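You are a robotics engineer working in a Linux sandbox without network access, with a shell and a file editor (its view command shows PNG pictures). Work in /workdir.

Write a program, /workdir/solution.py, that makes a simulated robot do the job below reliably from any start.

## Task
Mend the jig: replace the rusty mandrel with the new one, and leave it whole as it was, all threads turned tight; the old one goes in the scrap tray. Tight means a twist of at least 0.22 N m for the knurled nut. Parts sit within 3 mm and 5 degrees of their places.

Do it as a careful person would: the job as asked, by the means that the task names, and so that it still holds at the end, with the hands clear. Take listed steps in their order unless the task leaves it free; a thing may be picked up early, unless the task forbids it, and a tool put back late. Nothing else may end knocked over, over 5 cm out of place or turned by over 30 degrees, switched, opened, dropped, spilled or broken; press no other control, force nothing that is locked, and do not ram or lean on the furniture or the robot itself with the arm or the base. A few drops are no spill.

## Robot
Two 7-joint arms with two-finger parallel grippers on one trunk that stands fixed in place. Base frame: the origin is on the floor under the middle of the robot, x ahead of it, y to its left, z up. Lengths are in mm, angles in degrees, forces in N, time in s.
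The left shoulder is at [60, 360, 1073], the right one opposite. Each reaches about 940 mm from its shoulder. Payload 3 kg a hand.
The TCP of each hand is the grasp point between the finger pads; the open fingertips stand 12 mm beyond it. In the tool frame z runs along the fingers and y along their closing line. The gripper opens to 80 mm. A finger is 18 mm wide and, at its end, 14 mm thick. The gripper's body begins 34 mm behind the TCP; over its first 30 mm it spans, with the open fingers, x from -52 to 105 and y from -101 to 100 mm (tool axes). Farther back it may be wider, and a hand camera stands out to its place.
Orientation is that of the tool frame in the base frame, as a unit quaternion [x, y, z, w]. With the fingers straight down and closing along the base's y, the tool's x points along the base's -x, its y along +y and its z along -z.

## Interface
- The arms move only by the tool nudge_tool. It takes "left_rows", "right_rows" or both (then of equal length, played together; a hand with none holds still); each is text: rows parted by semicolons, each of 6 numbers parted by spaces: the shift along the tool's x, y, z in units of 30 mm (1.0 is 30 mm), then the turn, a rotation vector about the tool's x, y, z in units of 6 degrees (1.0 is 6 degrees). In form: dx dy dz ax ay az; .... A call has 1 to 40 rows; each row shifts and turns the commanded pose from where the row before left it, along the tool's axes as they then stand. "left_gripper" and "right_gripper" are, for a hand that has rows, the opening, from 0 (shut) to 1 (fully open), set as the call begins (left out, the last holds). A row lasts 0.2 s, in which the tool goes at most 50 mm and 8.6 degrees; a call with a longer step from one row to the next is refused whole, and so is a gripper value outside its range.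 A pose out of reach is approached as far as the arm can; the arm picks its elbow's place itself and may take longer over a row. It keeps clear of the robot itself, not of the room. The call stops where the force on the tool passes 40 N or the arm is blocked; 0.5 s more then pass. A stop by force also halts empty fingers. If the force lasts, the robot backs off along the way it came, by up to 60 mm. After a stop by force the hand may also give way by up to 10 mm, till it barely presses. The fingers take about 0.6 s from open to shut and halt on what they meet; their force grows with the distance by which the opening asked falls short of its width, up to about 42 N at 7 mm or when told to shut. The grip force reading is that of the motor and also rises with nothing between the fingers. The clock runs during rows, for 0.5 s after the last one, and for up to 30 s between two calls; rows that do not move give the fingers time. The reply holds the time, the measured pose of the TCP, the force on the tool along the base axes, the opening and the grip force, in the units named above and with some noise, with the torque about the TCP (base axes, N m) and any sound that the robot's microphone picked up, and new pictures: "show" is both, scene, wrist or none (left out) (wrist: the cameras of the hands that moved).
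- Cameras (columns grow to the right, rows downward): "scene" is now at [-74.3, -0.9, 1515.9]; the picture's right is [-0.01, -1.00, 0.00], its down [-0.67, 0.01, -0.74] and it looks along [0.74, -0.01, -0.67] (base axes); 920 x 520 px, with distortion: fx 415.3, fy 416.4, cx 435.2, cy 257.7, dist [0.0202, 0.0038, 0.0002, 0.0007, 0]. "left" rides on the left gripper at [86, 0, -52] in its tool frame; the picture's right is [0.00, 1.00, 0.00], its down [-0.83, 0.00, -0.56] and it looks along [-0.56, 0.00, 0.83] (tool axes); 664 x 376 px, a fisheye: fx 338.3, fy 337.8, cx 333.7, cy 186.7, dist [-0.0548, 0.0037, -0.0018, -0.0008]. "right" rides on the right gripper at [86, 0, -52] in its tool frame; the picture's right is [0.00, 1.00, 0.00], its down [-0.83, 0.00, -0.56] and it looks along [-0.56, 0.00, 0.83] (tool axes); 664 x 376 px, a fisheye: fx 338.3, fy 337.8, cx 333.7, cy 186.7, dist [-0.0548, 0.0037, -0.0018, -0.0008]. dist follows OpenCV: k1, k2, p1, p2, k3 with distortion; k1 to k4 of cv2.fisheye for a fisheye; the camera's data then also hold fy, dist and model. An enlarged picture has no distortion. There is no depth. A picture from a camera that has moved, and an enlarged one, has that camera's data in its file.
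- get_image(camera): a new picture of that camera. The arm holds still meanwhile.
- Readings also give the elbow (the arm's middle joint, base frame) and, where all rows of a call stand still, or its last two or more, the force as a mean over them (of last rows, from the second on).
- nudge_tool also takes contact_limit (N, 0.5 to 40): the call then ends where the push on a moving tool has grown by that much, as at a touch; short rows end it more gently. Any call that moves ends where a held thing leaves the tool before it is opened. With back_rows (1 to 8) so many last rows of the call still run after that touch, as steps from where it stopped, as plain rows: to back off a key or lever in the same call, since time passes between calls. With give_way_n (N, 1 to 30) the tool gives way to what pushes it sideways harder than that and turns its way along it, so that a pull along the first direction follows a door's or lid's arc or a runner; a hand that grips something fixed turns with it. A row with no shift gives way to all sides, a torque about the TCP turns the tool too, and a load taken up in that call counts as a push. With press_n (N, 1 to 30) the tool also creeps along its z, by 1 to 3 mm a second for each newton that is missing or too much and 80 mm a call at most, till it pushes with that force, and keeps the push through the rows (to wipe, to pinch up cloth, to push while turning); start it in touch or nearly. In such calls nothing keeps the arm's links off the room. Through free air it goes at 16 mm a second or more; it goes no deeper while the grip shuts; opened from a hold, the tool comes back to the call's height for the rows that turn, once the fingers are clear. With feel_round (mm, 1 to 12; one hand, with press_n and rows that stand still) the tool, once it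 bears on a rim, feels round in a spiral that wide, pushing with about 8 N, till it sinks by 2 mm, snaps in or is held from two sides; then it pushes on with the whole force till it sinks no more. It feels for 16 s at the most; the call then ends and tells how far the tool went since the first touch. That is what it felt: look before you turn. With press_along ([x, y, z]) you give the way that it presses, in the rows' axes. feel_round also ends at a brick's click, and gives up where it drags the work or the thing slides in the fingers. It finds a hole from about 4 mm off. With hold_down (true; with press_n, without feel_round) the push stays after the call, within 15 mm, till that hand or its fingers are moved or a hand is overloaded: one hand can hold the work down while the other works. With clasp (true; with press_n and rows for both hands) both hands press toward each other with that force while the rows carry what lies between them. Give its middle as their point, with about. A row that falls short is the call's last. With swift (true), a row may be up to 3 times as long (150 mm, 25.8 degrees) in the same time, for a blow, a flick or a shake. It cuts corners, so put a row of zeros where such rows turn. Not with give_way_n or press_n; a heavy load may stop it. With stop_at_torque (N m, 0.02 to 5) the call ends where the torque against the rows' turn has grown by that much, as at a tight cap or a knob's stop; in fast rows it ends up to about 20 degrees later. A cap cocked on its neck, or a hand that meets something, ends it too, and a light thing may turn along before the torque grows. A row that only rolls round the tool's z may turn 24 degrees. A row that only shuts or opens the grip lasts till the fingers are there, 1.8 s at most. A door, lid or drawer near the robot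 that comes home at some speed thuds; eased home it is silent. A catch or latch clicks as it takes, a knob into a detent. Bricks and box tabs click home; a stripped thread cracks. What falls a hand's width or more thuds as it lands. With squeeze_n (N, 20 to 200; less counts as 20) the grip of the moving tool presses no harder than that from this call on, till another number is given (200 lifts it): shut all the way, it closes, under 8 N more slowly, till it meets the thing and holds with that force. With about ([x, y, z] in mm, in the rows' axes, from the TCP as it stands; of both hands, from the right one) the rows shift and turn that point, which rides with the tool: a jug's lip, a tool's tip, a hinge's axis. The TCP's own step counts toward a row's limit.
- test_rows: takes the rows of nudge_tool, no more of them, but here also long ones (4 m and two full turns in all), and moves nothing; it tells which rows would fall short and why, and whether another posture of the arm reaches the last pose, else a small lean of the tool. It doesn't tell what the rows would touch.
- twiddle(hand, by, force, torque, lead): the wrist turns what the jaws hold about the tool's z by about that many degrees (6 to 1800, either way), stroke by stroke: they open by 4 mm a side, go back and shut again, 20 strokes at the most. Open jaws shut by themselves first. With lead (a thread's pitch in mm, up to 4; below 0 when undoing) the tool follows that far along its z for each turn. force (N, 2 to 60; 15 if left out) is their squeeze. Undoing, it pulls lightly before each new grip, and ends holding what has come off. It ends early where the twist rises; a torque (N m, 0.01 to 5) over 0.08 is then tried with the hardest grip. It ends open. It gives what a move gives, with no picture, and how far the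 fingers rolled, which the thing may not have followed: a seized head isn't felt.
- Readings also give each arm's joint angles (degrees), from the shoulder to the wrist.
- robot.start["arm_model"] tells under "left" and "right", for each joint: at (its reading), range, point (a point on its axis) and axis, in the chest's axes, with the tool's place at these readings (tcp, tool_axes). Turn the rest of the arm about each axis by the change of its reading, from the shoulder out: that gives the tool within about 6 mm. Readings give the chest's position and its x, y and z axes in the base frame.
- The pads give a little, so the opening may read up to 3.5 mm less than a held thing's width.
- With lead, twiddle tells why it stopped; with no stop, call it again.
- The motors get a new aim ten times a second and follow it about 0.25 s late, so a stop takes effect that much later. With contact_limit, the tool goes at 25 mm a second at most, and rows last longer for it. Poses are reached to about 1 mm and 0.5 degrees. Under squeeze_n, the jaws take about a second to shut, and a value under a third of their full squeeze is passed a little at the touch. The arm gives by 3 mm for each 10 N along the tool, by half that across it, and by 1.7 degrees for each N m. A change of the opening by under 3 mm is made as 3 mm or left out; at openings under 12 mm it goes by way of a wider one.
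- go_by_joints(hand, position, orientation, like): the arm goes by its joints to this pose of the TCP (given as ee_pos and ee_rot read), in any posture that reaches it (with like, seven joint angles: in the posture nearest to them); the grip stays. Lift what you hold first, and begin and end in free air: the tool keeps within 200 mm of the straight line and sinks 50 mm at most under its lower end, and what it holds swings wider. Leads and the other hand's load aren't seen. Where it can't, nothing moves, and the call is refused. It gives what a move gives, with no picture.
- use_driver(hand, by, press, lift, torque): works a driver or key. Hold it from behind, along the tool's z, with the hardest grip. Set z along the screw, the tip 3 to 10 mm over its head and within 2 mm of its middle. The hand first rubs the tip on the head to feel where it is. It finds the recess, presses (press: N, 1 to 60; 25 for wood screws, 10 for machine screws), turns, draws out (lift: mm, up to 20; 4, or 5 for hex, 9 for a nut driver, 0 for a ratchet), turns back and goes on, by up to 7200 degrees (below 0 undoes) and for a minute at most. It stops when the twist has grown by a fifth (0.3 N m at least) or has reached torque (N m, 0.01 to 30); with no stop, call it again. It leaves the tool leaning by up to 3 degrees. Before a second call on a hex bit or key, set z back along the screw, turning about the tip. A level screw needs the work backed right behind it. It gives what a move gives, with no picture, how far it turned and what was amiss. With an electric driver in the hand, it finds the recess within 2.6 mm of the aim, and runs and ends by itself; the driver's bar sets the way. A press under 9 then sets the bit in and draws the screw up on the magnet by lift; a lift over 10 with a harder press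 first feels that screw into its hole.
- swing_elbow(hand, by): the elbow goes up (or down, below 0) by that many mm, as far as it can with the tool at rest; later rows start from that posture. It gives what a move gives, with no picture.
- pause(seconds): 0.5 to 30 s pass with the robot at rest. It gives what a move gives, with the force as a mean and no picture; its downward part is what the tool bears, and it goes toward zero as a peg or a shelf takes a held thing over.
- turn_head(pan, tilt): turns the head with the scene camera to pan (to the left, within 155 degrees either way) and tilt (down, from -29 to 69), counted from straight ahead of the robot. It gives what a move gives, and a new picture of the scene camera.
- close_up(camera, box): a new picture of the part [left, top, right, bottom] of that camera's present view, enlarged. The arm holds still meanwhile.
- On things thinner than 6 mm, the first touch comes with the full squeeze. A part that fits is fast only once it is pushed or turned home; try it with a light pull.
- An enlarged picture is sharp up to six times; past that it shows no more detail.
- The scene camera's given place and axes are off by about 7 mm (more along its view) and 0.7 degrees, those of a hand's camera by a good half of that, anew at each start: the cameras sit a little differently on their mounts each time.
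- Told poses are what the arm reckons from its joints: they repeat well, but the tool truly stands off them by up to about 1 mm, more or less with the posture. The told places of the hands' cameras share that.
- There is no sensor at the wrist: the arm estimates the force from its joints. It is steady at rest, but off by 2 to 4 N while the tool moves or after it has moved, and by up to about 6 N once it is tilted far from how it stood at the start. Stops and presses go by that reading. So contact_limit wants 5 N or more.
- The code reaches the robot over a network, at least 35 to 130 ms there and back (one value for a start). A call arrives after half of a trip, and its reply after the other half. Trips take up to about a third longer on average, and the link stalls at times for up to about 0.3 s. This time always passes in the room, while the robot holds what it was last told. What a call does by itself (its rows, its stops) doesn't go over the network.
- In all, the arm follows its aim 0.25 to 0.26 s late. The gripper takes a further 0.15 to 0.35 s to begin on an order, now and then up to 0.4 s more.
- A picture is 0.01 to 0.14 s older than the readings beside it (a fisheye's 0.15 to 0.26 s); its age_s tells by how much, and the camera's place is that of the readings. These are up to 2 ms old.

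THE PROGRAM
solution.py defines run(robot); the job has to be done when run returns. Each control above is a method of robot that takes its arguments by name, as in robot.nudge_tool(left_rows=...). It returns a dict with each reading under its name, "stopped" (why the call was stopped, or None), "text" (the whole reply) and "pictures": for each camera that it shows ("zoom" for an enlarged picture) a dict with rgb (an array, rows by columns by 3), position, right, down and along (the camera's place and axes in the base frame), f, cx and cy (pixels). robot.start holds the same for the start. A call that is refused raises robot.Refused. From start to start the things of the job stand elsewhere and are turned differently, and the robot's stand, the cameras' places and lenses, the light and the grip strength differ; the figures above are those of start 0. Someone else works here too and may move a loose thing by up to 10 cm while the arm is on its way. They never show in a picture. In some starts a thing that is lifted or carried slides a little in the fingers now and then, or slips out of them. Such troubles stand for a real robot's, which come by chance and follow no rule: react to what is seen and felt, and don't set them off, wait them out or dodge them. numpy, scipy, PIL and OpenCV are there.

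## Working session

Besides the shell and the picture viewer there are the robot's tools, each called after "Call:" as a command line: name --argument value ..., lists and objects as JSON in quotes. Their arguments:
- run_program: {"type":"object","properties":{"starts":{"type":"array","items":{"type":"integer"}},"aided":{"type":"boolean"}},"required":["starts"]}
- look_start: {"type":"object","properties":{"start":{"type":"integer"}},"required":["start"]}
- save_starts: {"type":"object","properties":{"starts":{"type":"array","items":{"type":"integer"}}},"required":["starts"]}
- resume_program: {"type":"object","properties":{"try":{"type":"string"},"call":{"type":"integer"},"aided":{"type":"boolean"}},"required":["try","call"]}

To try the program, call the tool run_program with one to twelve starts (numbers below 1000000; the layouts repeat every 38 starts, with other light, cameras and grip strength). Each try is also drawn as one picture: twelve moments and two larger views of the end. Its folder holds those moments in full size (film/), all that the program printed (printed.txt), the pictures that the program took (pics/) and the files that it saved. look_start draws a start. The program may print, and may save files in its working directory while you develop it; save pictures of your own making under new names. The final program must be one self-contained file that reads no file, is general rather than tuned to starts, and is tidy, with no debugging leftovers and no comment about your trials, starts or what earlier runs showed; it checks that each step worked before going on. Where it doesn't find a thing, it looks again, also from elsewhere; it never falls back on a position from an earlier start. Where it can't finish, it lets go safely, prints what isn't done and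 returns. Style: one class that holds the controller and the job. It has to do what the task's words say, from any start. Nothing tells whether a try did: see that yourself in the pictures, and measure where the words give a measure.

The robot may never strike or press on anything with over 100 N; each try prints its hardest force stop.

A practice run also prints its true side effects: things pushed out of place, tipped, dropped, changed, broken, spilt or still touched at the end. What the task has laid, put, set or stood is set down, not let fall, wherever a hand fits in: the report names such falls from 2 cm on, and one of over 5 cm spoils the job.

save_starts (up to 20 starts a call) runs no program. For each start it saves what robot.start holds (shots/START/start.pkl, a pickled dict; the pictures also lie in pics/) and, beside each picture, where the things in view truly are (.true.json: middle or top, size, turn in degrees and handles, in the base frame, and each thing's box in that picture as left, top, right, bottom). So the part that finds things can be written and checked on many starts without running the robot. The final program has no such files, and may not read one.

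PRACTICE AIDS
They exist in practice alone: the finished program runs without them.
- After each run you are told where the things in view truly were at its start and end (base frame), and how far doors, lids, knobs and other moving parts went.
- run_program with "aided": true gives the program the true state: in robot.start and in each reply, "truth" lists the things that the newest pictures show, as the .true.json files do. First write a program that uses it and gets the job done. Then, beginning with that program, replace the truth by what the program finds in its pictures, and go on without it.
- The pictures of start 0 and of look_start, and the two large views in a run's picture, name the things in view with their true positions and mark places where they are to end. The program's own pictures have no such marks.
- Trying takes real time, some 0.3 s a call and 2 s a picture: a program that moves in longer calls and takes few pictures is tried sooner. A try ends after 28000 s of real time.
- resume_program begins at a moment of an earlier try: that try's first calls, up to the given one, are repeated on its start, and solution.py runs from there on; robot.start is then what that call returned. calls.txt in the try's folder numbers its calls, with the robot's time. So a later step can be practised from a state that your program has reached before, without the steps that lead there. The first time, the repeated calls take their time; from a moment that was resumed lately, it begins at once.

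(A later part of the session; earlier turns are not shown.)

```bash
cd /workdir; ls; wc -l src/*.py; cat dev/build.sh; cat dev/patch.py
```

```text
dev
pics
runs
shots
solution.py
src
start0
tmp_a.png
  314 src/a_geometry.py
  245 src/b_vision.py
   92 src/c_arm.py
  871 src/d_job.py
 1522 total
#!/bin/bash
# build.sh            : final file;  build.sh dev [run call] : with logging
cd /workdir; cat src/a_geometry.py src/b_vision.py src/c_arm.py src/d_job.py > solution.py
if [ "$1" = dev ]; then cat dev/patch.py >> solution.py; [ -n "$2" ] && echo "RESUME = ('$2', $3)" >> solution.py; fi
python -c "import ast;ast.parse(open('/workdir/solution.py').read())" && wc -l solution.py


# ---- development only
import pickle as _pk, time as _time, traceback as _tb, glob as _glob, os as _os
np.set_printoptions(precision=1, suppress=True, linewidth=200)
_TR = []; _MAXTR = 3; _T = {}; _LOG = []; _N = [0]; _t0 = _time.time(); _M = []; _VIEWS = []
_TN = {v: k for k, v in NAMES.items()}
def _log(*a):
    _LOG.append(f"{_N[0]:3d} {_M[0].state['time_s']:6.1f} " + " ".join(str(x) for x in a))
def _flush():
    open("log.txt", "w").write("\n".join(_LOG) + "\n")
class _Robot:
    def __init__(s, r): s._r = r; s.start = r.start; s.Refused = r.Refused
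    def __getattr__(s, k):
        def f(**kw):
            try: r = getattr(s._r, k)(**kw)
            except s._r.Refused as e:
                _log("REFUSED", k, e); raise
            _N[0] += 1
            for t in r.get("truth") or []:
                if t.get("name") in _TN and "centre" in t: _T[_TN[t["name"]]] = (t, _N[0])
            extra = [l[:160] for l in r["text"].split("\n") if not l.startswith(("left", "right", "time_s", "chest", "head", "taken", "stops so", "every row")) and "times;" not in l and l]
            h = "left" if "left_rows" in kw or kw.get("hand") == "left" else "right" if "right_rows" in kw or kw.get("hand") == "right" else None
            if k in ("nudge_tool", "go_by_joints", "swing_elbow"):
                o = {a: (round(b, 2) if isinstance(b, float) else b) for a, b in kw.items() if not a.endswith("rows") and a not in ("position", "orientation", "like", "hand", "press_along")}
                _log("  ", k[:5], h[0], kw.get(h + "_rows", "").count(";") + 1, o or "", "->", np.array(r[h + "_ee_pos"]), "w", r[h + "_grip_width"], "F", np.array(r[h + "_contact_force"]), "q", np.round(r[h + "_joint angles"]).astype(int), *extra)
            elif extra: _log("  ", k, *extra)
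            return r
        return f
def _err(name, place):
    if name not in _T or _T[name][1] < _N[0]: return ""
    t = _T[name][0]; mid = {"holder": 15, "tray": 15}.get(name, 0)
    return f"err {place[:3, 3] + mid * Z - np.array(t['centre'])} true yaw {t['yaw']} tilt {t['tilt']}"
_match = match
def match(view, shape, guess, errors, blockers=()):
    m = _match(view, shape, guess, errors, blockers)
    if not _VIEWS or _VIEWS[-1][0].image is not view.image: _VIEWS.append([view, [], _N[0], dict(truth={k: v[0] for k, v in _T.items() if v[1] == _N[0]}, tools={h: _M[0].tool(h) for h in SIDES}, holds={h: tuple(v) for h, v in _M[0].holds.items()})])
    _VIEWS[-1][1].append((shape, guess, errors, list(blockers), m, view.eye))
    return m
def _save_views(keep=1):
    while len(_VIEWS) > keep:
        view, items, n, info = _VIEWS.pop(0)
        n = f"{n:03d}" + ("b" if _os.path.exists(f"v{n:03d}.jpg") else "")
        raw = np.clip(np.exp(view.image) - 14.5, 0, 255).astype(np.uint8); im = raw[:, :, ::-1].copy()
        for k, (shape, guess, errors, blockers, m, eye) in enumerate(items):
            v = view._replace(eye=eye)
            for u in project(v, outline(v, placed(shape, m.place), blockers, 120)[0])[0]:
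                cv2.circle(im, tuple(int(round(x * 16)) for x in u), 14, (255, 0, 255) if m.quality > .55 else (0, 255, 255), -1, cv2.LINE_AA, 4)
        cv2.putText(im, f"{n} " + " ".join(f"{i[4].quality:.2f}" for i in items[:12]), (4, 22), 0, 0.7, (0, 255, 255), 2)
        cv2.imwrite(f"v{n}.jpg", im)
        _pk.dump((cv2.imencode(".png", raw)[1], view.focal, view.centre, [([tuple(p) for p in s], g, e, [tuple(p) for p in b], tuple(m), eye) for s, g, e, b, m, eye in items], info), open(f"v{n}.pkl", "wb"))
def _wrap(name, after=None, before=None):
    f = getattr(Mender, name)
    def g(self, *a, **k):
        t = _time.time(); c = before(self, *a) if before else None
        r = f(self, *a, **k)
        if after: after(self, r, _time.time() - t, c, *a)
        return r
    setattr(Mender, name, g)
def _dir(R):
    z = R[:3, 2]; x = R[:3, 0]
    return f"z{np.round(z * 100).astype(int)} x{np.round(x * 100).astype(int)}"
def _after_locate(s, r, t, c, view, name, guesses, least):
    qs = [round(float(i[4].quality), 2) for i in _VIEWS[-1][1][-len(guesses):]] if len(guesses) else []
    p = s.places.get(name)
    _log("locate", name, "OK" if r else "FAIL", qs, *([p[:3, 3], "tilt %.1f yaw %.1f" % (np.degrees(np.arccos(min(1, p[2, 2]))), np.degrees(np.arctan2(p[1, 0], p[0, 0]))), "moved", apart(c, p) if c is not None else "", "sd", np.sqrt(np.diag(s.doubts[name])), _err(name, p)] if r else [_T[name][0]["centre"] if name in _T else ""]))
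    _save_views()
_wrap("locate", _after_locate, lambda s, v, n, *a: s.places.get(n))
_wrap("calibrate", lambda s, r, t, c, cam, *a: _log("calibrate", cam, round(_VIEWS[-1][1][-1][4].quality, 2), s.fixes[cam][:3, 3], turn_vector(s.fixes[cam][:3, :3])))
_wrap("plan_pick", lambda s, r, t, c, name, *a: _log("plan_pick", name, r and (round(r.score), r.hand, [i for i, g in enumerate(PARTS[name].grips) if g is r.grip], _dir(r.place @ r.grip), r.joints.round().astype(int)), "%.1fs" % t))
_wrap("plan_held", lambda s, r, t, c, name, goals: _log("plan_held", name, r and (round(r.score), round(goals[r.index][0]), r.tool[:3, 3], _dir(r.tool), r.joints.round().astype(int)), "%.1fs" % t))
_wrap("face_nut", lambda s, r, t, c: _log("face_nut", r))
def _limit(s, *a):
    _TR2.append(1)
    if len(_TR2) > 3: _TR.extend([0] * 9); raise RuntimeError("too many tightenings")
_TR2 = []
_wrap("resists", None, _limit)
_wrap("resists", lambda s, r, t, c, *a: _log("resists", r))
_wrap("gauge_nut", lambda s, r, t, c, *a: _log("gauge", round(r, 1)))
def _state(s):
    d = {k: v for k, v in s.__dict__.items() if k != "robot"}
    d["state"] = {k: v for k, v in s.state.items() if k not in ("pictures", "truth")}
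    d["arms"] = {h: tuple(a) for h, a in s.arms.items()}; d["holds"] = {h: tuple(a) for h, a in s.holds.items()}
    d["first_view"] = s.first_view and (np.float16(s.first_view[0]), *s.first_view[1:]); d["bench"] = s.bench and (np.float32(s.bench[0]), *s.bench[1:])
    d["lenses"] = {k: {**v, "rgb": np.zeros(v["rgb"].shape[:2] + (0,))} for k, v in s.lenses.items()}
    return d
def _restore(d, robot=None):
    s = Mender.__new__(Mender); s.__dict__.update(d); s.robot = robot
    s.arms = {h: Arm(*a) for h, a in d["arms"].items()}; s.holds = {h: Hold(*a) for h, a in d["holds"].items()}
    s.first_view = d["first_view"] and View(np.float32(d["first_view"][0]), *d["first_view"][1:]); s.bench = d["bench"] and Bench(np.float64(d["bench"][0]), *d["bench"][1:])
    return s
_attempt = Mender.attempt
def _att(s, action):
    name = getattr(action, "__name__", "?")
    if name == "<lambda>": name = str([c for c in action.__code__.co_consts if isinstance(c, str)]) + str(action.__code__.co_names)
    _log("=====", name, "real %d" % (_time.time() - _t0))
    if name != "recover": _pk.dump(_state(s), open(f"s{_N[0]:03d}.pkl", "wb"))
    def act():
        try: action()
        except (Trouble, s.robot.Refused) as e:
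            _log("TROUBLE", e); _TR.append(e)
            if len(_TR) >= _MAXTR: raise RuntimeError("too many troubles")
            raise
    try: return _attempt(s, act)
    finally: _flush()
Mender.attempt = _att
def run(robot):
    try:
        if robot.start["time_s"] > 0:
            m = _restore(_pk.load(open(f"/workdir/runs/{RESUME[0]}/s{RESUME[1]:03d}.pkl", "rb")), _Robot(robot)); _N[0] = RESUME[1]
        else: m = Mender(_Robot(robot))
        _M.append(m); m.mend(); _log("END real %d" % (_time.time() - _t0))
    except Exception:
        print(_tb.format_exc()[-500:] if len(_TR) < _MAXTR else "dev stop"); _log(_tb.format_exc())
    finally:
        _save_views(0); _flush()
```

```bash
cd /workdir; cat src/a_geometry.py src/b_vision.py
```

```text
"""Mends the rolling jig: the rusty mandrel goes in the scrap tray, the new one in its place.

Things are found by fitting their outlines to the pictures. Grips, free places on the bench and
ways are chosen with models of the arms and hands. Lengths are in mm and angles in degrees; a
pose is a 4 x 4 matrix in the base frame.
"""
import functools
import itertools
from collections import Counter, namedtuple

import cv2
import numpy as np
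from scipy.ndimage import maximum_filter1d
from scipy.spatial import ConvexHull
from scipy.spatial.transform import Rotation

# ---------------------------------------------------------------------------------- geometry

X, Y, Z = np.eye(3)


def unit(vector):
    return np.asarray(vector, float) / np.linalg.norm(vector)


def turn(vector):
    """The rotation matrix of a rotation vector."""
    return cv2.Rodrigues(np.radians(np.asarray(vector, float)))[0]


def turn_vector(rotation):
    return Rotation.from_matrix(rotation).as_rotvec(degrees=True)


def pose(position=(0, 0, 0), rotation=np.eye(3)):
    result = np.eye(4)
    result[:3, :3], result[:3, 3] = rotation, position
    return result


def turned(vector):
    return pose(rotation=turn(vector))


def apply(place, points):
    return np.asarray(points, float) @ place[:3, :3].T + place[:3, 3]


def shifted(place, shift, by=(0, 0, 0)):
    """The pose, shifted and turned about its own origin, both along the base axes."""
    return pose(place[:3, 3] + shift, turn(by) @ place[:3, :3])


def offset(start, end):
    """The shift and the turn that lead from one pose to another."""
    return end[:3, 3] - start[:3, 3], turn_vector(end[:3, :3] @ start[:3, :3].T)


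def apart(start, end):
    """The distance and the angle between two poses."""
    return np.linalg.norm(offset(start, end), axis=1)


def nearest(places, place):
    return min(places, key=lambda other: apart(place, other)[1])


def heading(azimuth):
    return turn(azimuth * Z) @ X


def level(place):
    """The pose without its tilt."""
    return pose(place[:3, 3], turn(np.degrees(np.arctan2(place[1, 0], place[0, 0])) * Z))


def pointing(azimuth, dip):
    """Tool axes with the fingers dipped along a heading and the camera on top or ahead."""
    return turn(azimuth * Z) @ turn(dip * Y) @ np.column_stack([Z, -Y, X])


def line(start, end, mm, degrees=8.0):
    """Poses that lead evenly from one pose to another, without the first."""
    shift, by = offset(start, end)
    count = int(np.ceil(max(np.linalg.norm(shift) / mm, np.linalg.norm(by) / degrees, 1)))
    return [shifted(start, shift * k / count, by * k / count) for k in range(1, count + 1)]


def through(corners, mm, degrees=8.0):
    return [place for a, b in zip(corners, corners[1:]) for place in line(a, b, mm, degrees)]


def rows_of(way):
    """The text of the rows that lead from the first pose through the others."""
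    steps = [np.linalg.inv(a) @ b for a, b in zip(way, way[1:])]
    rows = [np.r_[step[:3, 3] / 30, turn_vector(step[:3, :3]) / 6] for step in steps]
    return ";".join(" ".join(f"{value:.5f}" for value in row) for row in rows)


def doubt_of(mm, height, tilt, yaw):
    """The covariance of a shift and a turn."""
    return np.diag(np.square([mm, mm, height, tilt, tilt, yaw]))


def moves_about(pivot, axes, place):
    """Columns that tell how unit shifts along axes, and turns about them at a pivot, move a pose."""
    swing = np.radians(np.cross(axes.T, place[:3, 3] - pivot).T)
    return np.block([[axes, swing], [0 * axes, axes]])


# ------------------------------------------------------------------------------------ shapes

# A shape is a list of convex pieces. A hue weighs log RGB so that the piece stands out;
# steel has none, and any edge counts for it.
Piece = namedtuple("Piece", "points planes hue")
GREEN, RED, RUST = (-1.6, 1.6, 0), (1, -1, 0), (0.35, -0.35, -0.7)
WOOD, BRASS, STEEL = (1.2, 0, -1.2), (0.4, 0.4, -0.8), (0, 0, 0)
BLACK, WHITE = (-0.4, -0.4, -0.4), (0.4, 0.4, 0.4)


def piece(hue, points):
    points = np.unique(np.round(points, 4), axis=0)
    return Piece(points, np.unique(ConvexHull(points).equations.round(5), axis=0), hue)


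def box(hue, x, y, z):
    return piece(hue, list(itertools.product(x, y, z)))


def lathe(hue, *profile, y=0.0):
    """A round piece about z, from pairs of height and radius."""
    ring = np.array([heading(azimuth) for azimuth in range(0, 360, 12)])
    return piece(hue, np.vstack([ring * radius + (0, y, z) for z, radius in profile]))


def slab(hue, length, width, corner, *profile):
    """A block with round corners, from pairs of height and how far its side stands back there."""
    points = []
    for quarter, signs in enumerate([(1, 1, 0), (-1, 1, 0), (-1, -1, 0), (1, -1, 0)]):
        centre = np.multiply(signs, (length / 2 - corner, width / 2 - corner, 0))
        points += [centre + (corner - back) * heading(90 * quarter + azimuth) + z * Z
                   for azimuth in (0, 30, 60, 90) for z, back in profile]
    return piece(hue, points)


def placed(shape, place):
    """The pieces of a shape, moved to a pose."""
    back = np.linalg.inv(place)
    return [Piece(apply(place, part.points), part.planes @ back, part.hue) for part in shape]


def skin(shape):
    """Points all over a shape's surface, at most 6 mm apart."""
    points = []
    for part in shape:
        limits = zip(part.points.min(axis=0), part.points.max(axis=0))
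        ticks = [np.linspace(a, b, 2 * int(np.ceil((b - a) / 12)) + 1) for a, b in limits]
        grid = np.stack(np.meshgrid(*ticks), -1).reshape(-1, 3)
        depth = (grid @ part.planes[:, :3].T + part.planes[:, 3]).max(axis=1)
        points += [grid[(depth < 0.5) & (depth > -4)], part.points[::3]]
    return np.vstack(points)


def lowest(shape, places):
    """The height of a shape's lowest point at one pose or at many."""
    points = np.vstack([part.points for part in shape])
    return (places[..., 2, :3] @ points.T).min(axis=-1) + places[..., 2, 3]


def gap(shape, place, points):
    """How far the points stay from a shape at a pose, counted up to 30."""
    local, least = apply(np.linalg.inv(place), points), 30.0

    def within(corners):
        inside = (local > corners.min(axis=0) - least) & (local < corners.max(axis=0) + least)
        return local[inside.all(axis=1)]

    local = within(np.vstack([part.points for part in shape]))
    for part in shape:
        depths = within(part.points) @ part.planes[:, :3].T + part.planes[:, 3]
        least = depths.max(axis=1).min(initial=least)
    return least


def mandrel(hue):
    taper = zip(np.linspace(-43.7, 63.2, 7), np.linspace(6.8, 1.8, 7))
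    return [lathe(hue, *taper, (66, 1.1)), lathe(hue, (-48, 9), (-43.7, 9)),
            lathe(hue, (-66, 5), (-48, 5))]


PALM = piece(WHITE, [(side * x, y, z) for side in (1, -1) for y in (-102, 102)
                     for x, z in ((22, -34), (32, -55), (32, -103))])


def fingers(width, sides):
    """The slanted parts of the fingers, between the pads and the gripper's body."""
    return [piece(WHITE, [(x, side * (width / 2 + y), z) for x in sides
                          for y, z in ((7, -6), (17, -6), (14, -34), (31, -34))])
            for side in (1, -1)]


@functools.cache
def hand_shape(width):
    """The pads, then the fingers, the gripper's body, the wrist and the camera on its stalk."""
    cube = [box(BLACK, *[(-13.7, 13.7)] * 3)]
    return [*[box(BLACK, (-9, 9), side * (width / 2 + np.array([0, 14])), (-7, 12))
              for side in (1, -1)],
            *fingers(width, (-10, 10)), PALM, box(BLACK, (-52, -30), (-18, 18), (-68, -34)),
            lathe(WHITE, (-230, 50), (-103, 50)),
            piece(BLACK, [(x, y, z + dz) for x, z in ((25, -97), (78, -62))
                          for y in (-10, 10) for dz in (-12, 12)]),
            *placed(cube, pose((86, 0, -52), turn(-34 * Y)))]


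def swept_hand(width):
    """The room that a hand needs to come or leave along its fingers."""
    return [part for back in (0, 0.5, 1)
            for part in placed(hand_shape(width), pose(-back * STANDOFF * Z))]


def pad_marks(width):
    """The dark pads and their white shells, in the tool frame."""
    return [box(hue, x, side * (width / 2 + np.array(y)), (-6.3, 9.6)) for side in (1, -1)
            for hue, x, y in [(BLACK, (-7, 9.3), (-0.2, 9.5)), (WHITE, (8.3, 9.3), (9.5, 14.5))]]


def finger_cover(width, thickness):
    """What the fingers hide, with the pads counted up to that thickness."""
    return [box(BLACK, (-12, 11), side * (width / 2 + np.array([-1.5, thickness])), (-6, 11))
            for side in (1, -1)] + fingers(width, (-12, 11)) + [PALM]


# The jig, the holder and the tray have their origins on the bench, the parts in their middles.
# The jig's x points away from the robot and its y along the row of posts.
SHAPES = {
    "jig": [slab(GREEN, 84.3, 150, 3.7, (0, 3.6), (1, 1), (3.6, 0), (16.4, 0), (19, 1), (20, 3.6)),
            lathe(STEEL, (20, 14), (29.5, 14)), lathe(STEEL, (29.5, 9.9), (42.2, 9.9)),
            *[lathe(STEEL, (20, 6.5), (56, 6.5), y=y) for y in (-54, 54)],
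            *[lathe(STEEL, (56, 3.45), (71, 3.45), (72, 2.45), y=y) for y in (-54, 54)]],
    "holder": [box(WOOD, (-60, 60), (-35, 35), (0, 30))],
    "tray": [slab(RED, 190.3, 100.3, 8.2, (0, 2), (28, 0))],
    "rest": [box(BLACK, (-20, 20), (-64, 64), (-6, 6))],
    "nut": [lathe(BRASS, (-8, 17.7), (8, 17.7))],
    "old": mandrel(RUST),
    "new": mandrel(STEEL),
}
SEATS = {"rest": 62, "nut": 44, "old": 90, "new": 90}    # the heights of the parts' middles
STACK = {name: pose(SEATS[name] * Z) for name in ("rest", "nut", "old")}
SHAPES["whole"] = sum((placed(SHAPES[name], STACK[name]) for name in STACK), SHAPES["jig"])
SKINS = {name: skin(shape) for name, shape in SHAPES.items()}
SKINS["tray"] = SKINS["tray"][(np.abs(SKINS["tray"]) > (88, 44, 99)).any(axis=1)
                              | (SKINS["tray"][:, 2] < 1)]
NAMES = {"whole": "jig", "jig": "jig", "holder": "mandrel holder", "tray": "scrap tray",
         "rest": "paper rest", "nut": "knurled nut", "old": "rusty mandrel", "new": "new mandrel"}
BENCH_HEIGHT = 720
STANDOFF = 45
WORKING_ROOM = [box(STEEL, (-130, 50), (-70, 70), (0, 300))]
HOLDER_SEATS = [pose((x, 0, 78)) for x in (-30, 30)]
TRAY_FLOOR = 4
THREAD_LENGTH = 6

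LYING = pose(6 * Z, turn(93.85 * Y))
STANCES = {"jig": [pose()], "holder": [pose()], "tray": [pose()], "rest": [pose(6 * Z)],
           "nut": [pose(8 * Z), pose(17.7 * Z, turn(90 * Y))],
           "old": [LYING, pose(66 * Z)], "new": [LYING, pose(66 * Z)]}


def yaws_of(name, stance):
    """The turns in which to search for a thing in a stance."""
    if name not in ("nut", "old", "new"):
        return range(-90, 90, 5)
    return range(0, 360, 5) if abs(stance[2, 2]) < 0.5 else [0]


def grip_at(point, azimuth, dip):
    """The tool's pose with the middle of the pads at a point."""
    return pose(point, pointing(azimuth, dip)) @ pose(-3 * Z)


# widths: what the fingers read on the part. laid: its pose as it is set on the bench.
# grips: poses of the tool in its frame, the best first.
Part = namedtuple("Part", "opening widths laid grips")
MANDREL = Part(30, (2.5, 15), LYING,
               [grip_at((0, 0, 8), 0, 5), grip_at((0, 0, 8), 0, 16), grip_at((0, 0, -18), 0, 6),
                grip_at((0, 0, -18), 0, -4) @ turned(180 * Z)])
PARTS = {
    "rest": Part(60, (35, 43), pose(6 * Z),
                 [grip_at((0, 47, 6.7), 90, 112), grip_at((0, 0, 5), 90, 90),
                  grip_at((0, 45, 5), 90, 90)]),
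    "nut": Part(43, (30, 38), pose(15 * Z, turn(25 * Y)),
                [grip_at((-2, 0, 3), 0, 20), grip_at((-1, 0, 7), 0, 46)]),
    "old": MANDREL,
    "new": MANDREL,
}


def alike(name, place):
    """The poses in which a thing looks the same. A round part that lies has its x downward."""
    if name not in ("nut", "old", "new"):
        turns = (0 * Z, 180 * Z, 180 * Y, 180 * X)[:4 if name == "rest" else 2]
        return [place @ turned(by) for by in turns]
    axis = place[:3, 2]
    across = unit(np.cross(axis, X if abs(axis[2]) > 0.8 else -Z))
    frame = pose(place[:3, 3], np.column_stack([np.cross(across, axis), across, axis]))
    return [frame @ turned(roll * Z) for roll in range(0, 360, 5)]


def over_ground(name, places, grip):
    """The tool's poses for a grip, raised where the fingertips would come lower than the part."""
    tools = places @ grip
    depths = lowest(SHAPES[name], places) - lowest(hand_shape(PARTS[name].opening)[:2], tools)
    lifts = np.maximum(0, depths + 1.2)
    tools[..., 2, 3] += lifts
    return tools, lifts


# ------------------------------------------------------------------------------------ vision

# A picture without distortion: log RGB, the camera's pose, its focal length and its centre.
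View = namedtuple("View", "image eye focal centre")
Match = namedtuple("Match", "place doubt quality score")


def eye_of(picture):
    axes = np.column_stack([picture["right"], picture["down"], picture["along"]])
    return pose(picture["position"], Rotation.from_matrix(axes).as_matrix())


def box_round(lens, points):
    """The part of a camera's own picture that holds points given in the camera's frame."""
    across = np.linalg.norm(points[:, :2], axis=1, keepdims=True) + 1e-9
    angles = np.arctan2(across, points[:, 2:])
    radii = angles + lens["dist"][0] * angles ** 3 if lens["model"] == "fisheye" else np.tan(angles)
    pixels = lens["f"] * radii * points[:, :2] / across + (lens["cx"], lens["cy"])
    size = np.array(lens["rgb"].shape[1::-1])
    low = np.clip(pixels.min(axis=0) - 22, 0, size - 90)
    return np.r_[low, np.clip(pixels.max(axis=0) + 22, low + 90, size)].astype(int).tolist()


def project(view, points):
    """The pixels and the depths of points."""
    local = (np.asarray(points, float) - view.eye[:3, 3]) @ view.eye[:3, :3]
    return view.focal * local[..., :2] / np.maximum(local[..., 2:], 1) + view.centre, local[..., 2]


def framed(view, pixels, margin):
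    return ((pixels > margin) & (pixels < np.subtract(view.image.shape[1::-1], margin))).all(-1)


def hidden(eye, points, pieces):
    """Which points lie in or behind one of the pieces."""
    result = np.zeros(len(points), bool)
    for blocker in pieces:
        start = blocker.planes[:, :3] @ eye + blocker.planes[:, 3] + 0.15
        rate = (points - eye) @ blocker.planes[:, :3].T
        cross = -start / np.where(np.abs(rate) < 1e-9, 1e-9, rate)
        enter = np.where(rate < 0, cross, 0).max(axis=1)
        result |= enter < np.minimum(np.where(rate >= 0, cross, 1).min(axis=1), 1)
    return result


def outline(view, pieces, blockers, count=260):
    """Visible points on the outlines of the pieces, outward normals, hues and the length in px."""
    points, normals, hues = [np.zeros((0, 3))], [np.zeros((0, 2))], [np.zeros((0, 3))]
    for part in pieces:
        corners = part.points[project(view, part.points)[1] > 15]
        if len(corners) < 4:
            continue
        pixels = project(view, corners)[0]
        order = cv2.convexHull(pixels.astype(np.float32), returnPoints=False).ravel()
        after = np.roll(order, -1)
        sides = pixels[after] - pixels[order]
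        lengths = np.linalg.norm(sides, axis=1) + 1e-9
        ends = np.cumsum(lengths)
        marks = np.arange(0.5, ends[-1], 1.5)
        side = np.searchsorted(ends, marks)
        share = ((ends[side] - marks) / lengths[side])[:, None]
        points.append(share * corners[order[side]] + (1 - share) * corners[after[side]])
        normals.append(sides[side, ::-1] * (1, -1) / lengths[side, None])
        hues.append(np.tile(part.hue, (len(side), 1)))
    points, normals, hues = np.vstack(points), np.vstack(normals), np.vstack(hues)
    keep = np.flatnonzero(framed(view, project(view, points)[0], 6))
    stride = max(1, len(keep) // count)
    keep = keep[::stride][~hidden(view.eye[:3, 3], points[keep[::stride]], [*pieces, *blockers])]
    return points[keep], normals[keep], hues[keep], 1.5 * stride * len(keep)


def sample(image, pixels):
    pixels = pixels.astype(np.float32)
    return cv2.remap(image, pixels[..., 0], pixels[..., 1], cv2.INTER_LINEAR,
                     borderMode=cv2.BORDER_REPLICATE)


def contrast(image, pixels, normals, hues, gap):
    """How well the step across each pixel suits an outline of that hue."""
    step = sample(image, pixels - gap * normals) - sample(image, pixels + gap * normals)
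    return np.where(np.any(hues, axis=-1), (step * hues).sum(axis=-1), 2 * np.abs(step).max(axis=-1))


def motion(view, points, origin):
    """How the points' pixels move with a shift and a turn about the origin: n x 2 x 6."""
    pixels = project(view, points)[0]
    moves = [*np.eye(3), *[np.radians(np.cross(axis, points - origin)) for axis in np.eye(3)]]
    return np.stack([project(view, points + 0.01 * move)[0] - pixels for move in moves], -1) / 0.01


def match(view, shape, guess, errors, blockers=()):
    """Fits a shape's outline to a picture.

    The columns of errors are the ways in which the guess may be off (a shift and a turn, one
    standard deviation each). The quality is the share of the outline that lies on an edge. The
    score is for choosing among fits: it also counts the outline's length and a fit's oddness.
    """
    random, failed = np.random.default_rng(0), Match(guess, errors @ errors.T, 0.0, 0.0)
    blurred = functools.cache(lambda blur: cv2.GaussianBlur(view.image, (0, 0), blur))

    def edges_at(weights):
        place = shifted(guess, *np.split(errors @ weights, 2))
        points, normals, hues, length = outline(view, placed(shape, place), blockers)
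        slope = motion(view, points, place[:3, 3]) @ errors
        return *project(view, points), normals, hues, slope, length

    def jump(weights, spread):
        pixels, _, normals, hues, slope, _ = edges_at(weights)
        if len(pixels) < 25:
            return weights
        tries = random.normal(0, spread, (1000, 6)) * (np.arange(1000) > 0)[:, None]
        moves = (tries @ slope.reshape(-1, 6).T).reshape(1000, -1, 2)
        blur = float(np.clip(np.round(moves.std() / 9), 0.8, 6))
        steps = contrast(blurred(blur), pixels + moves, normals, hues, 1.2 * blur)
        sizes = (pixels + moves).std(axis=1).sum(axis=1) / pixels.std(axis=0).sum()
        scores = np.tanh(steps / 0.25).mean(axis=1) * np.minimum(1, sizes) ** 0.5
        return weights + tries[(scores - 0.003 * ((weights + tries) ** 2).sum(axis=1)).argmax()]

    def settle(weights):
        for reach in (7, 5, 3, 3):
            pixels, depths, normals, hues, slope, length = edges_at(weights)
            if len(pixels) < 25:
                return failed
            shifts = np.arange(-reach - 1, reach + 1.1, 0.25)[:, None]
            steps = contrast(blurred(0.8), pixels + shifts[..., None] * normals, normals, hues, 1.2)
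            best = (steps * np.exp(-0.5 * (shifts / (1.5 * reach)) ** 2)).argmax(axis=0)
            misses, strengths = shifts[best, 0], steps[best, np.arange(len(best))]
            noise, clear = np.hypot(0.35, 0.2 * view.focal / depths), strengths > 0.09
            rows, change = np.einsum("ni,nij->nj", normals, slope), np.zeros(6)
            for _ in range(4):
                left = (misses - rows @ change) / noise
                trust = clear * np.tanh(strengths / 0.2) / (1 + (left / 1.5) ** 2) / noise ** 2
                trust *= min(1, 50 / len(pixels))
                spread = np.linalg.inv(rows.T @ (trust[:, None] * rows) + np.eye(6))
                change = spread @ (rows.T @ (trust * misses) - weights)
            weights = weights + change
        quality = np.mean(clear & (np.abs(left) < 2.5))
        score = length * (quality - 0.35) * np.exp(-weights @ weights / 100)
        return Match(shifted(guess, *np.split(errors @ weights, 2)), errors @ spread @ errors.T,
                     quality, score)

    best = failed
    for k, spreads in enumerate([(0.4, 0.15), (1.2, 0.5, 0.2, 0.1), *[(2, 1, 0.4, 0.15)] * 3]):
        found = settle(functools.reduce(jump, spreads, np.zeros(6)))
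        best = max(best, found, key=lambda found: found.score)
        if k and best.quality > 0.85:
            break
    return best


CELL = 2.0


def overhead(view, centre, half):
    """The picture, redrawn on a square of the level plane about a centre, and what it covers."""
    eye = pose(view.eye[:3, 3], np.column_stack([X, -Y, -Z]))
    corner = centre + (-half, half, 0)
    top = View(None, eye, (eye[2, 3] - centre[2]) / CELL, np.zeros(2))
    ticks = np.arange(0, 2 * half, CELL)
    grid = corner + ticks[None, :, None] * X - ticks[:, None, None] * Y
    pixels = project(view, grid)[0]
    image = sample(cv2.GaussianBlur(view.image, (0, 0), 1), pixels)
    return top._replace(image=image, centre=-project(top, corner)[0]), grid, framed(view, pixels, 4)


def search(view, shape, stances, centre, half):
    """The likeliest poses of a shape that stands anywhere on a square of a level plane."""
    top, grid, covered = overhead(view, centre, half + 200)
    shape = [part for part in shape if part.hue == shape[0].hue]
    cells = project(top, grid)[0]
    edges = [np.tanh(contrast(top.image, cells, heading(azimuth)[:2], shape[0].hue, 1.2) / 0.25)
             .astype(np.float32) * covered for azimuth in range(0, 360, 20)]
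    found = []
    for stance in stances:
        tall = np.ptp(np.vstack([part.points for part in placed(shape, stance)])[:, 2])
        reach = int(np.clip(4 * top.focal / tall, 8, 45))
        ticks = np.arange(-half, half, 2 * reach * CELL) + reach * CELL
        for x, y in itertools.product(ticks, ticks):
            place = shifted(stance, centre + (x, y, 0))
            if not framed(view, project(view, place[:3, 3])[0], -100):
                continue
            points, normals, *_ = outline(top, placed(shape, place), [], 50)
            pixels = project(top, points)[0].round().astype(int)
            if len(pixels) < 10 or not framed(top, pixels, reach + 1).all():
                continue
            sides = np.round(np.degrees(np.arctan2(*normals.T[::-1])) / 20).astype(int)
            scores = sum(edges[side][v - reach:v + reach + 1, u - reach:u + reach + 1]
                         for (u, v), side in zip(pixels, sides)) / len(pixels)
            v, u = np.subtract(np.unravel_index(scores.argmax(), scores.shape), reach)
            scale = project(top, place[:3, 3])[1] / top.focal
            found.append((scores.max(), shifted(place, scale * np.array([u, -v, 0]))))
    best = []
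    for _, place in sorted(found, key=lambda item: -item[0]):
        if len(best) < 6 and all(apart(place, other)[0] > 15 or place[:3, 2] @ other[:3, 2] < 0.8
                                 for other in best):
            best.append(place)
    return best


Bench = namedtuple("Bench", "grid free walls")


def painted(size, outlines):
    """A mask that holds the convex hulls of sets of pixels."""
    mask = np.zeros(size, np.uint8)
    for pixels in outlines:
        cv2.fillConvexPoly(mask, cv2.convexHull(np.round(pixels).astype(np.int32)), 1)
    return mask


def bench_map(view, centre, pieces):
    """The bare bench about a centre, and walls round all that stands on it but the pieces."""
    top, grid, covered = overhead(view, centre, 540)
    known = painted(covered.shape, [project(top, part.points)[0] for part in pieces])
    known = cv2.dilate(known, np.ones((31, 31))) > 0
    near = covered & ~known & (np.linalg.norm(grid - centre, axis=-1) < 200)
    tint = cv2.GaussianBlur(top.image, (0, 0), 1) - np.median(top.image[near], axis=0)
    shade = tint.mean(axis=-1)
    step = cv2.morphologyEx(shade, cv2.MORPH_GRADIENT, np.ones((3, 3)))
    bare = covered & (np.ptp(tint, axis=-1) < 0.12) & (np.abs(shade) < 0.5) & (step < 0.07)
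    bare = cv2.morphologyEx(np.uint8(bare), cv2.MORPH_OPEN, np.ones((9, 9)))
    regions = cv2.connectedComponents(bare, connectivity=4)[1]
    free = np.uint8(regions == np.bincount(regions[near & (bare > 0)]).argmax())
    spanned = cv2.erode(painted(free.shape, [cv2.findNonZero(free)]), np.ones((25, 25)))
    border = grid[(spanned & cv2.dilate(free, np.ones((3, 3))) > free) & ~known][::4]
    return Bench(grid, free, np.vstack([border + z * Z for z in range(10, 260, 20)]))


def free_places(bench, pieces, name, stance, bias):
    """Poses of a part on the bare bench and clear of the pieces, each with a cost."""
    def cells(points):
        return (points - bench.grid[0, 0])[..., :2] * (1, -1) / CELL

    taken = painted(bench.free.shape, [cells(part.points) for part in pieces])
    room = cv2.distanceTransform(np.uint8(bench.free > taken), cv2.DIST_L2, 5) * CELL
    centres, found = bench.grid[::8, ::8][room[::8, ::8] > 15], []
    for yaw in range(0, 360, 15):
        place = turned(yaw * Z) @ stance
        margins = sample(room, cells(centres[:, None] + apply(place, SKINS[name][::7]))).min(axis=1)
        costs = np.where(margins > 8, bias(centres) + 0.6 * np.maximum(0, 45 - margins), np.inf)
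        found += [(costs[k], shifted(place, centres[k]))
                  for k in np.argsort(costs)[:25] if costs[k] < np.inf]
    return found
```

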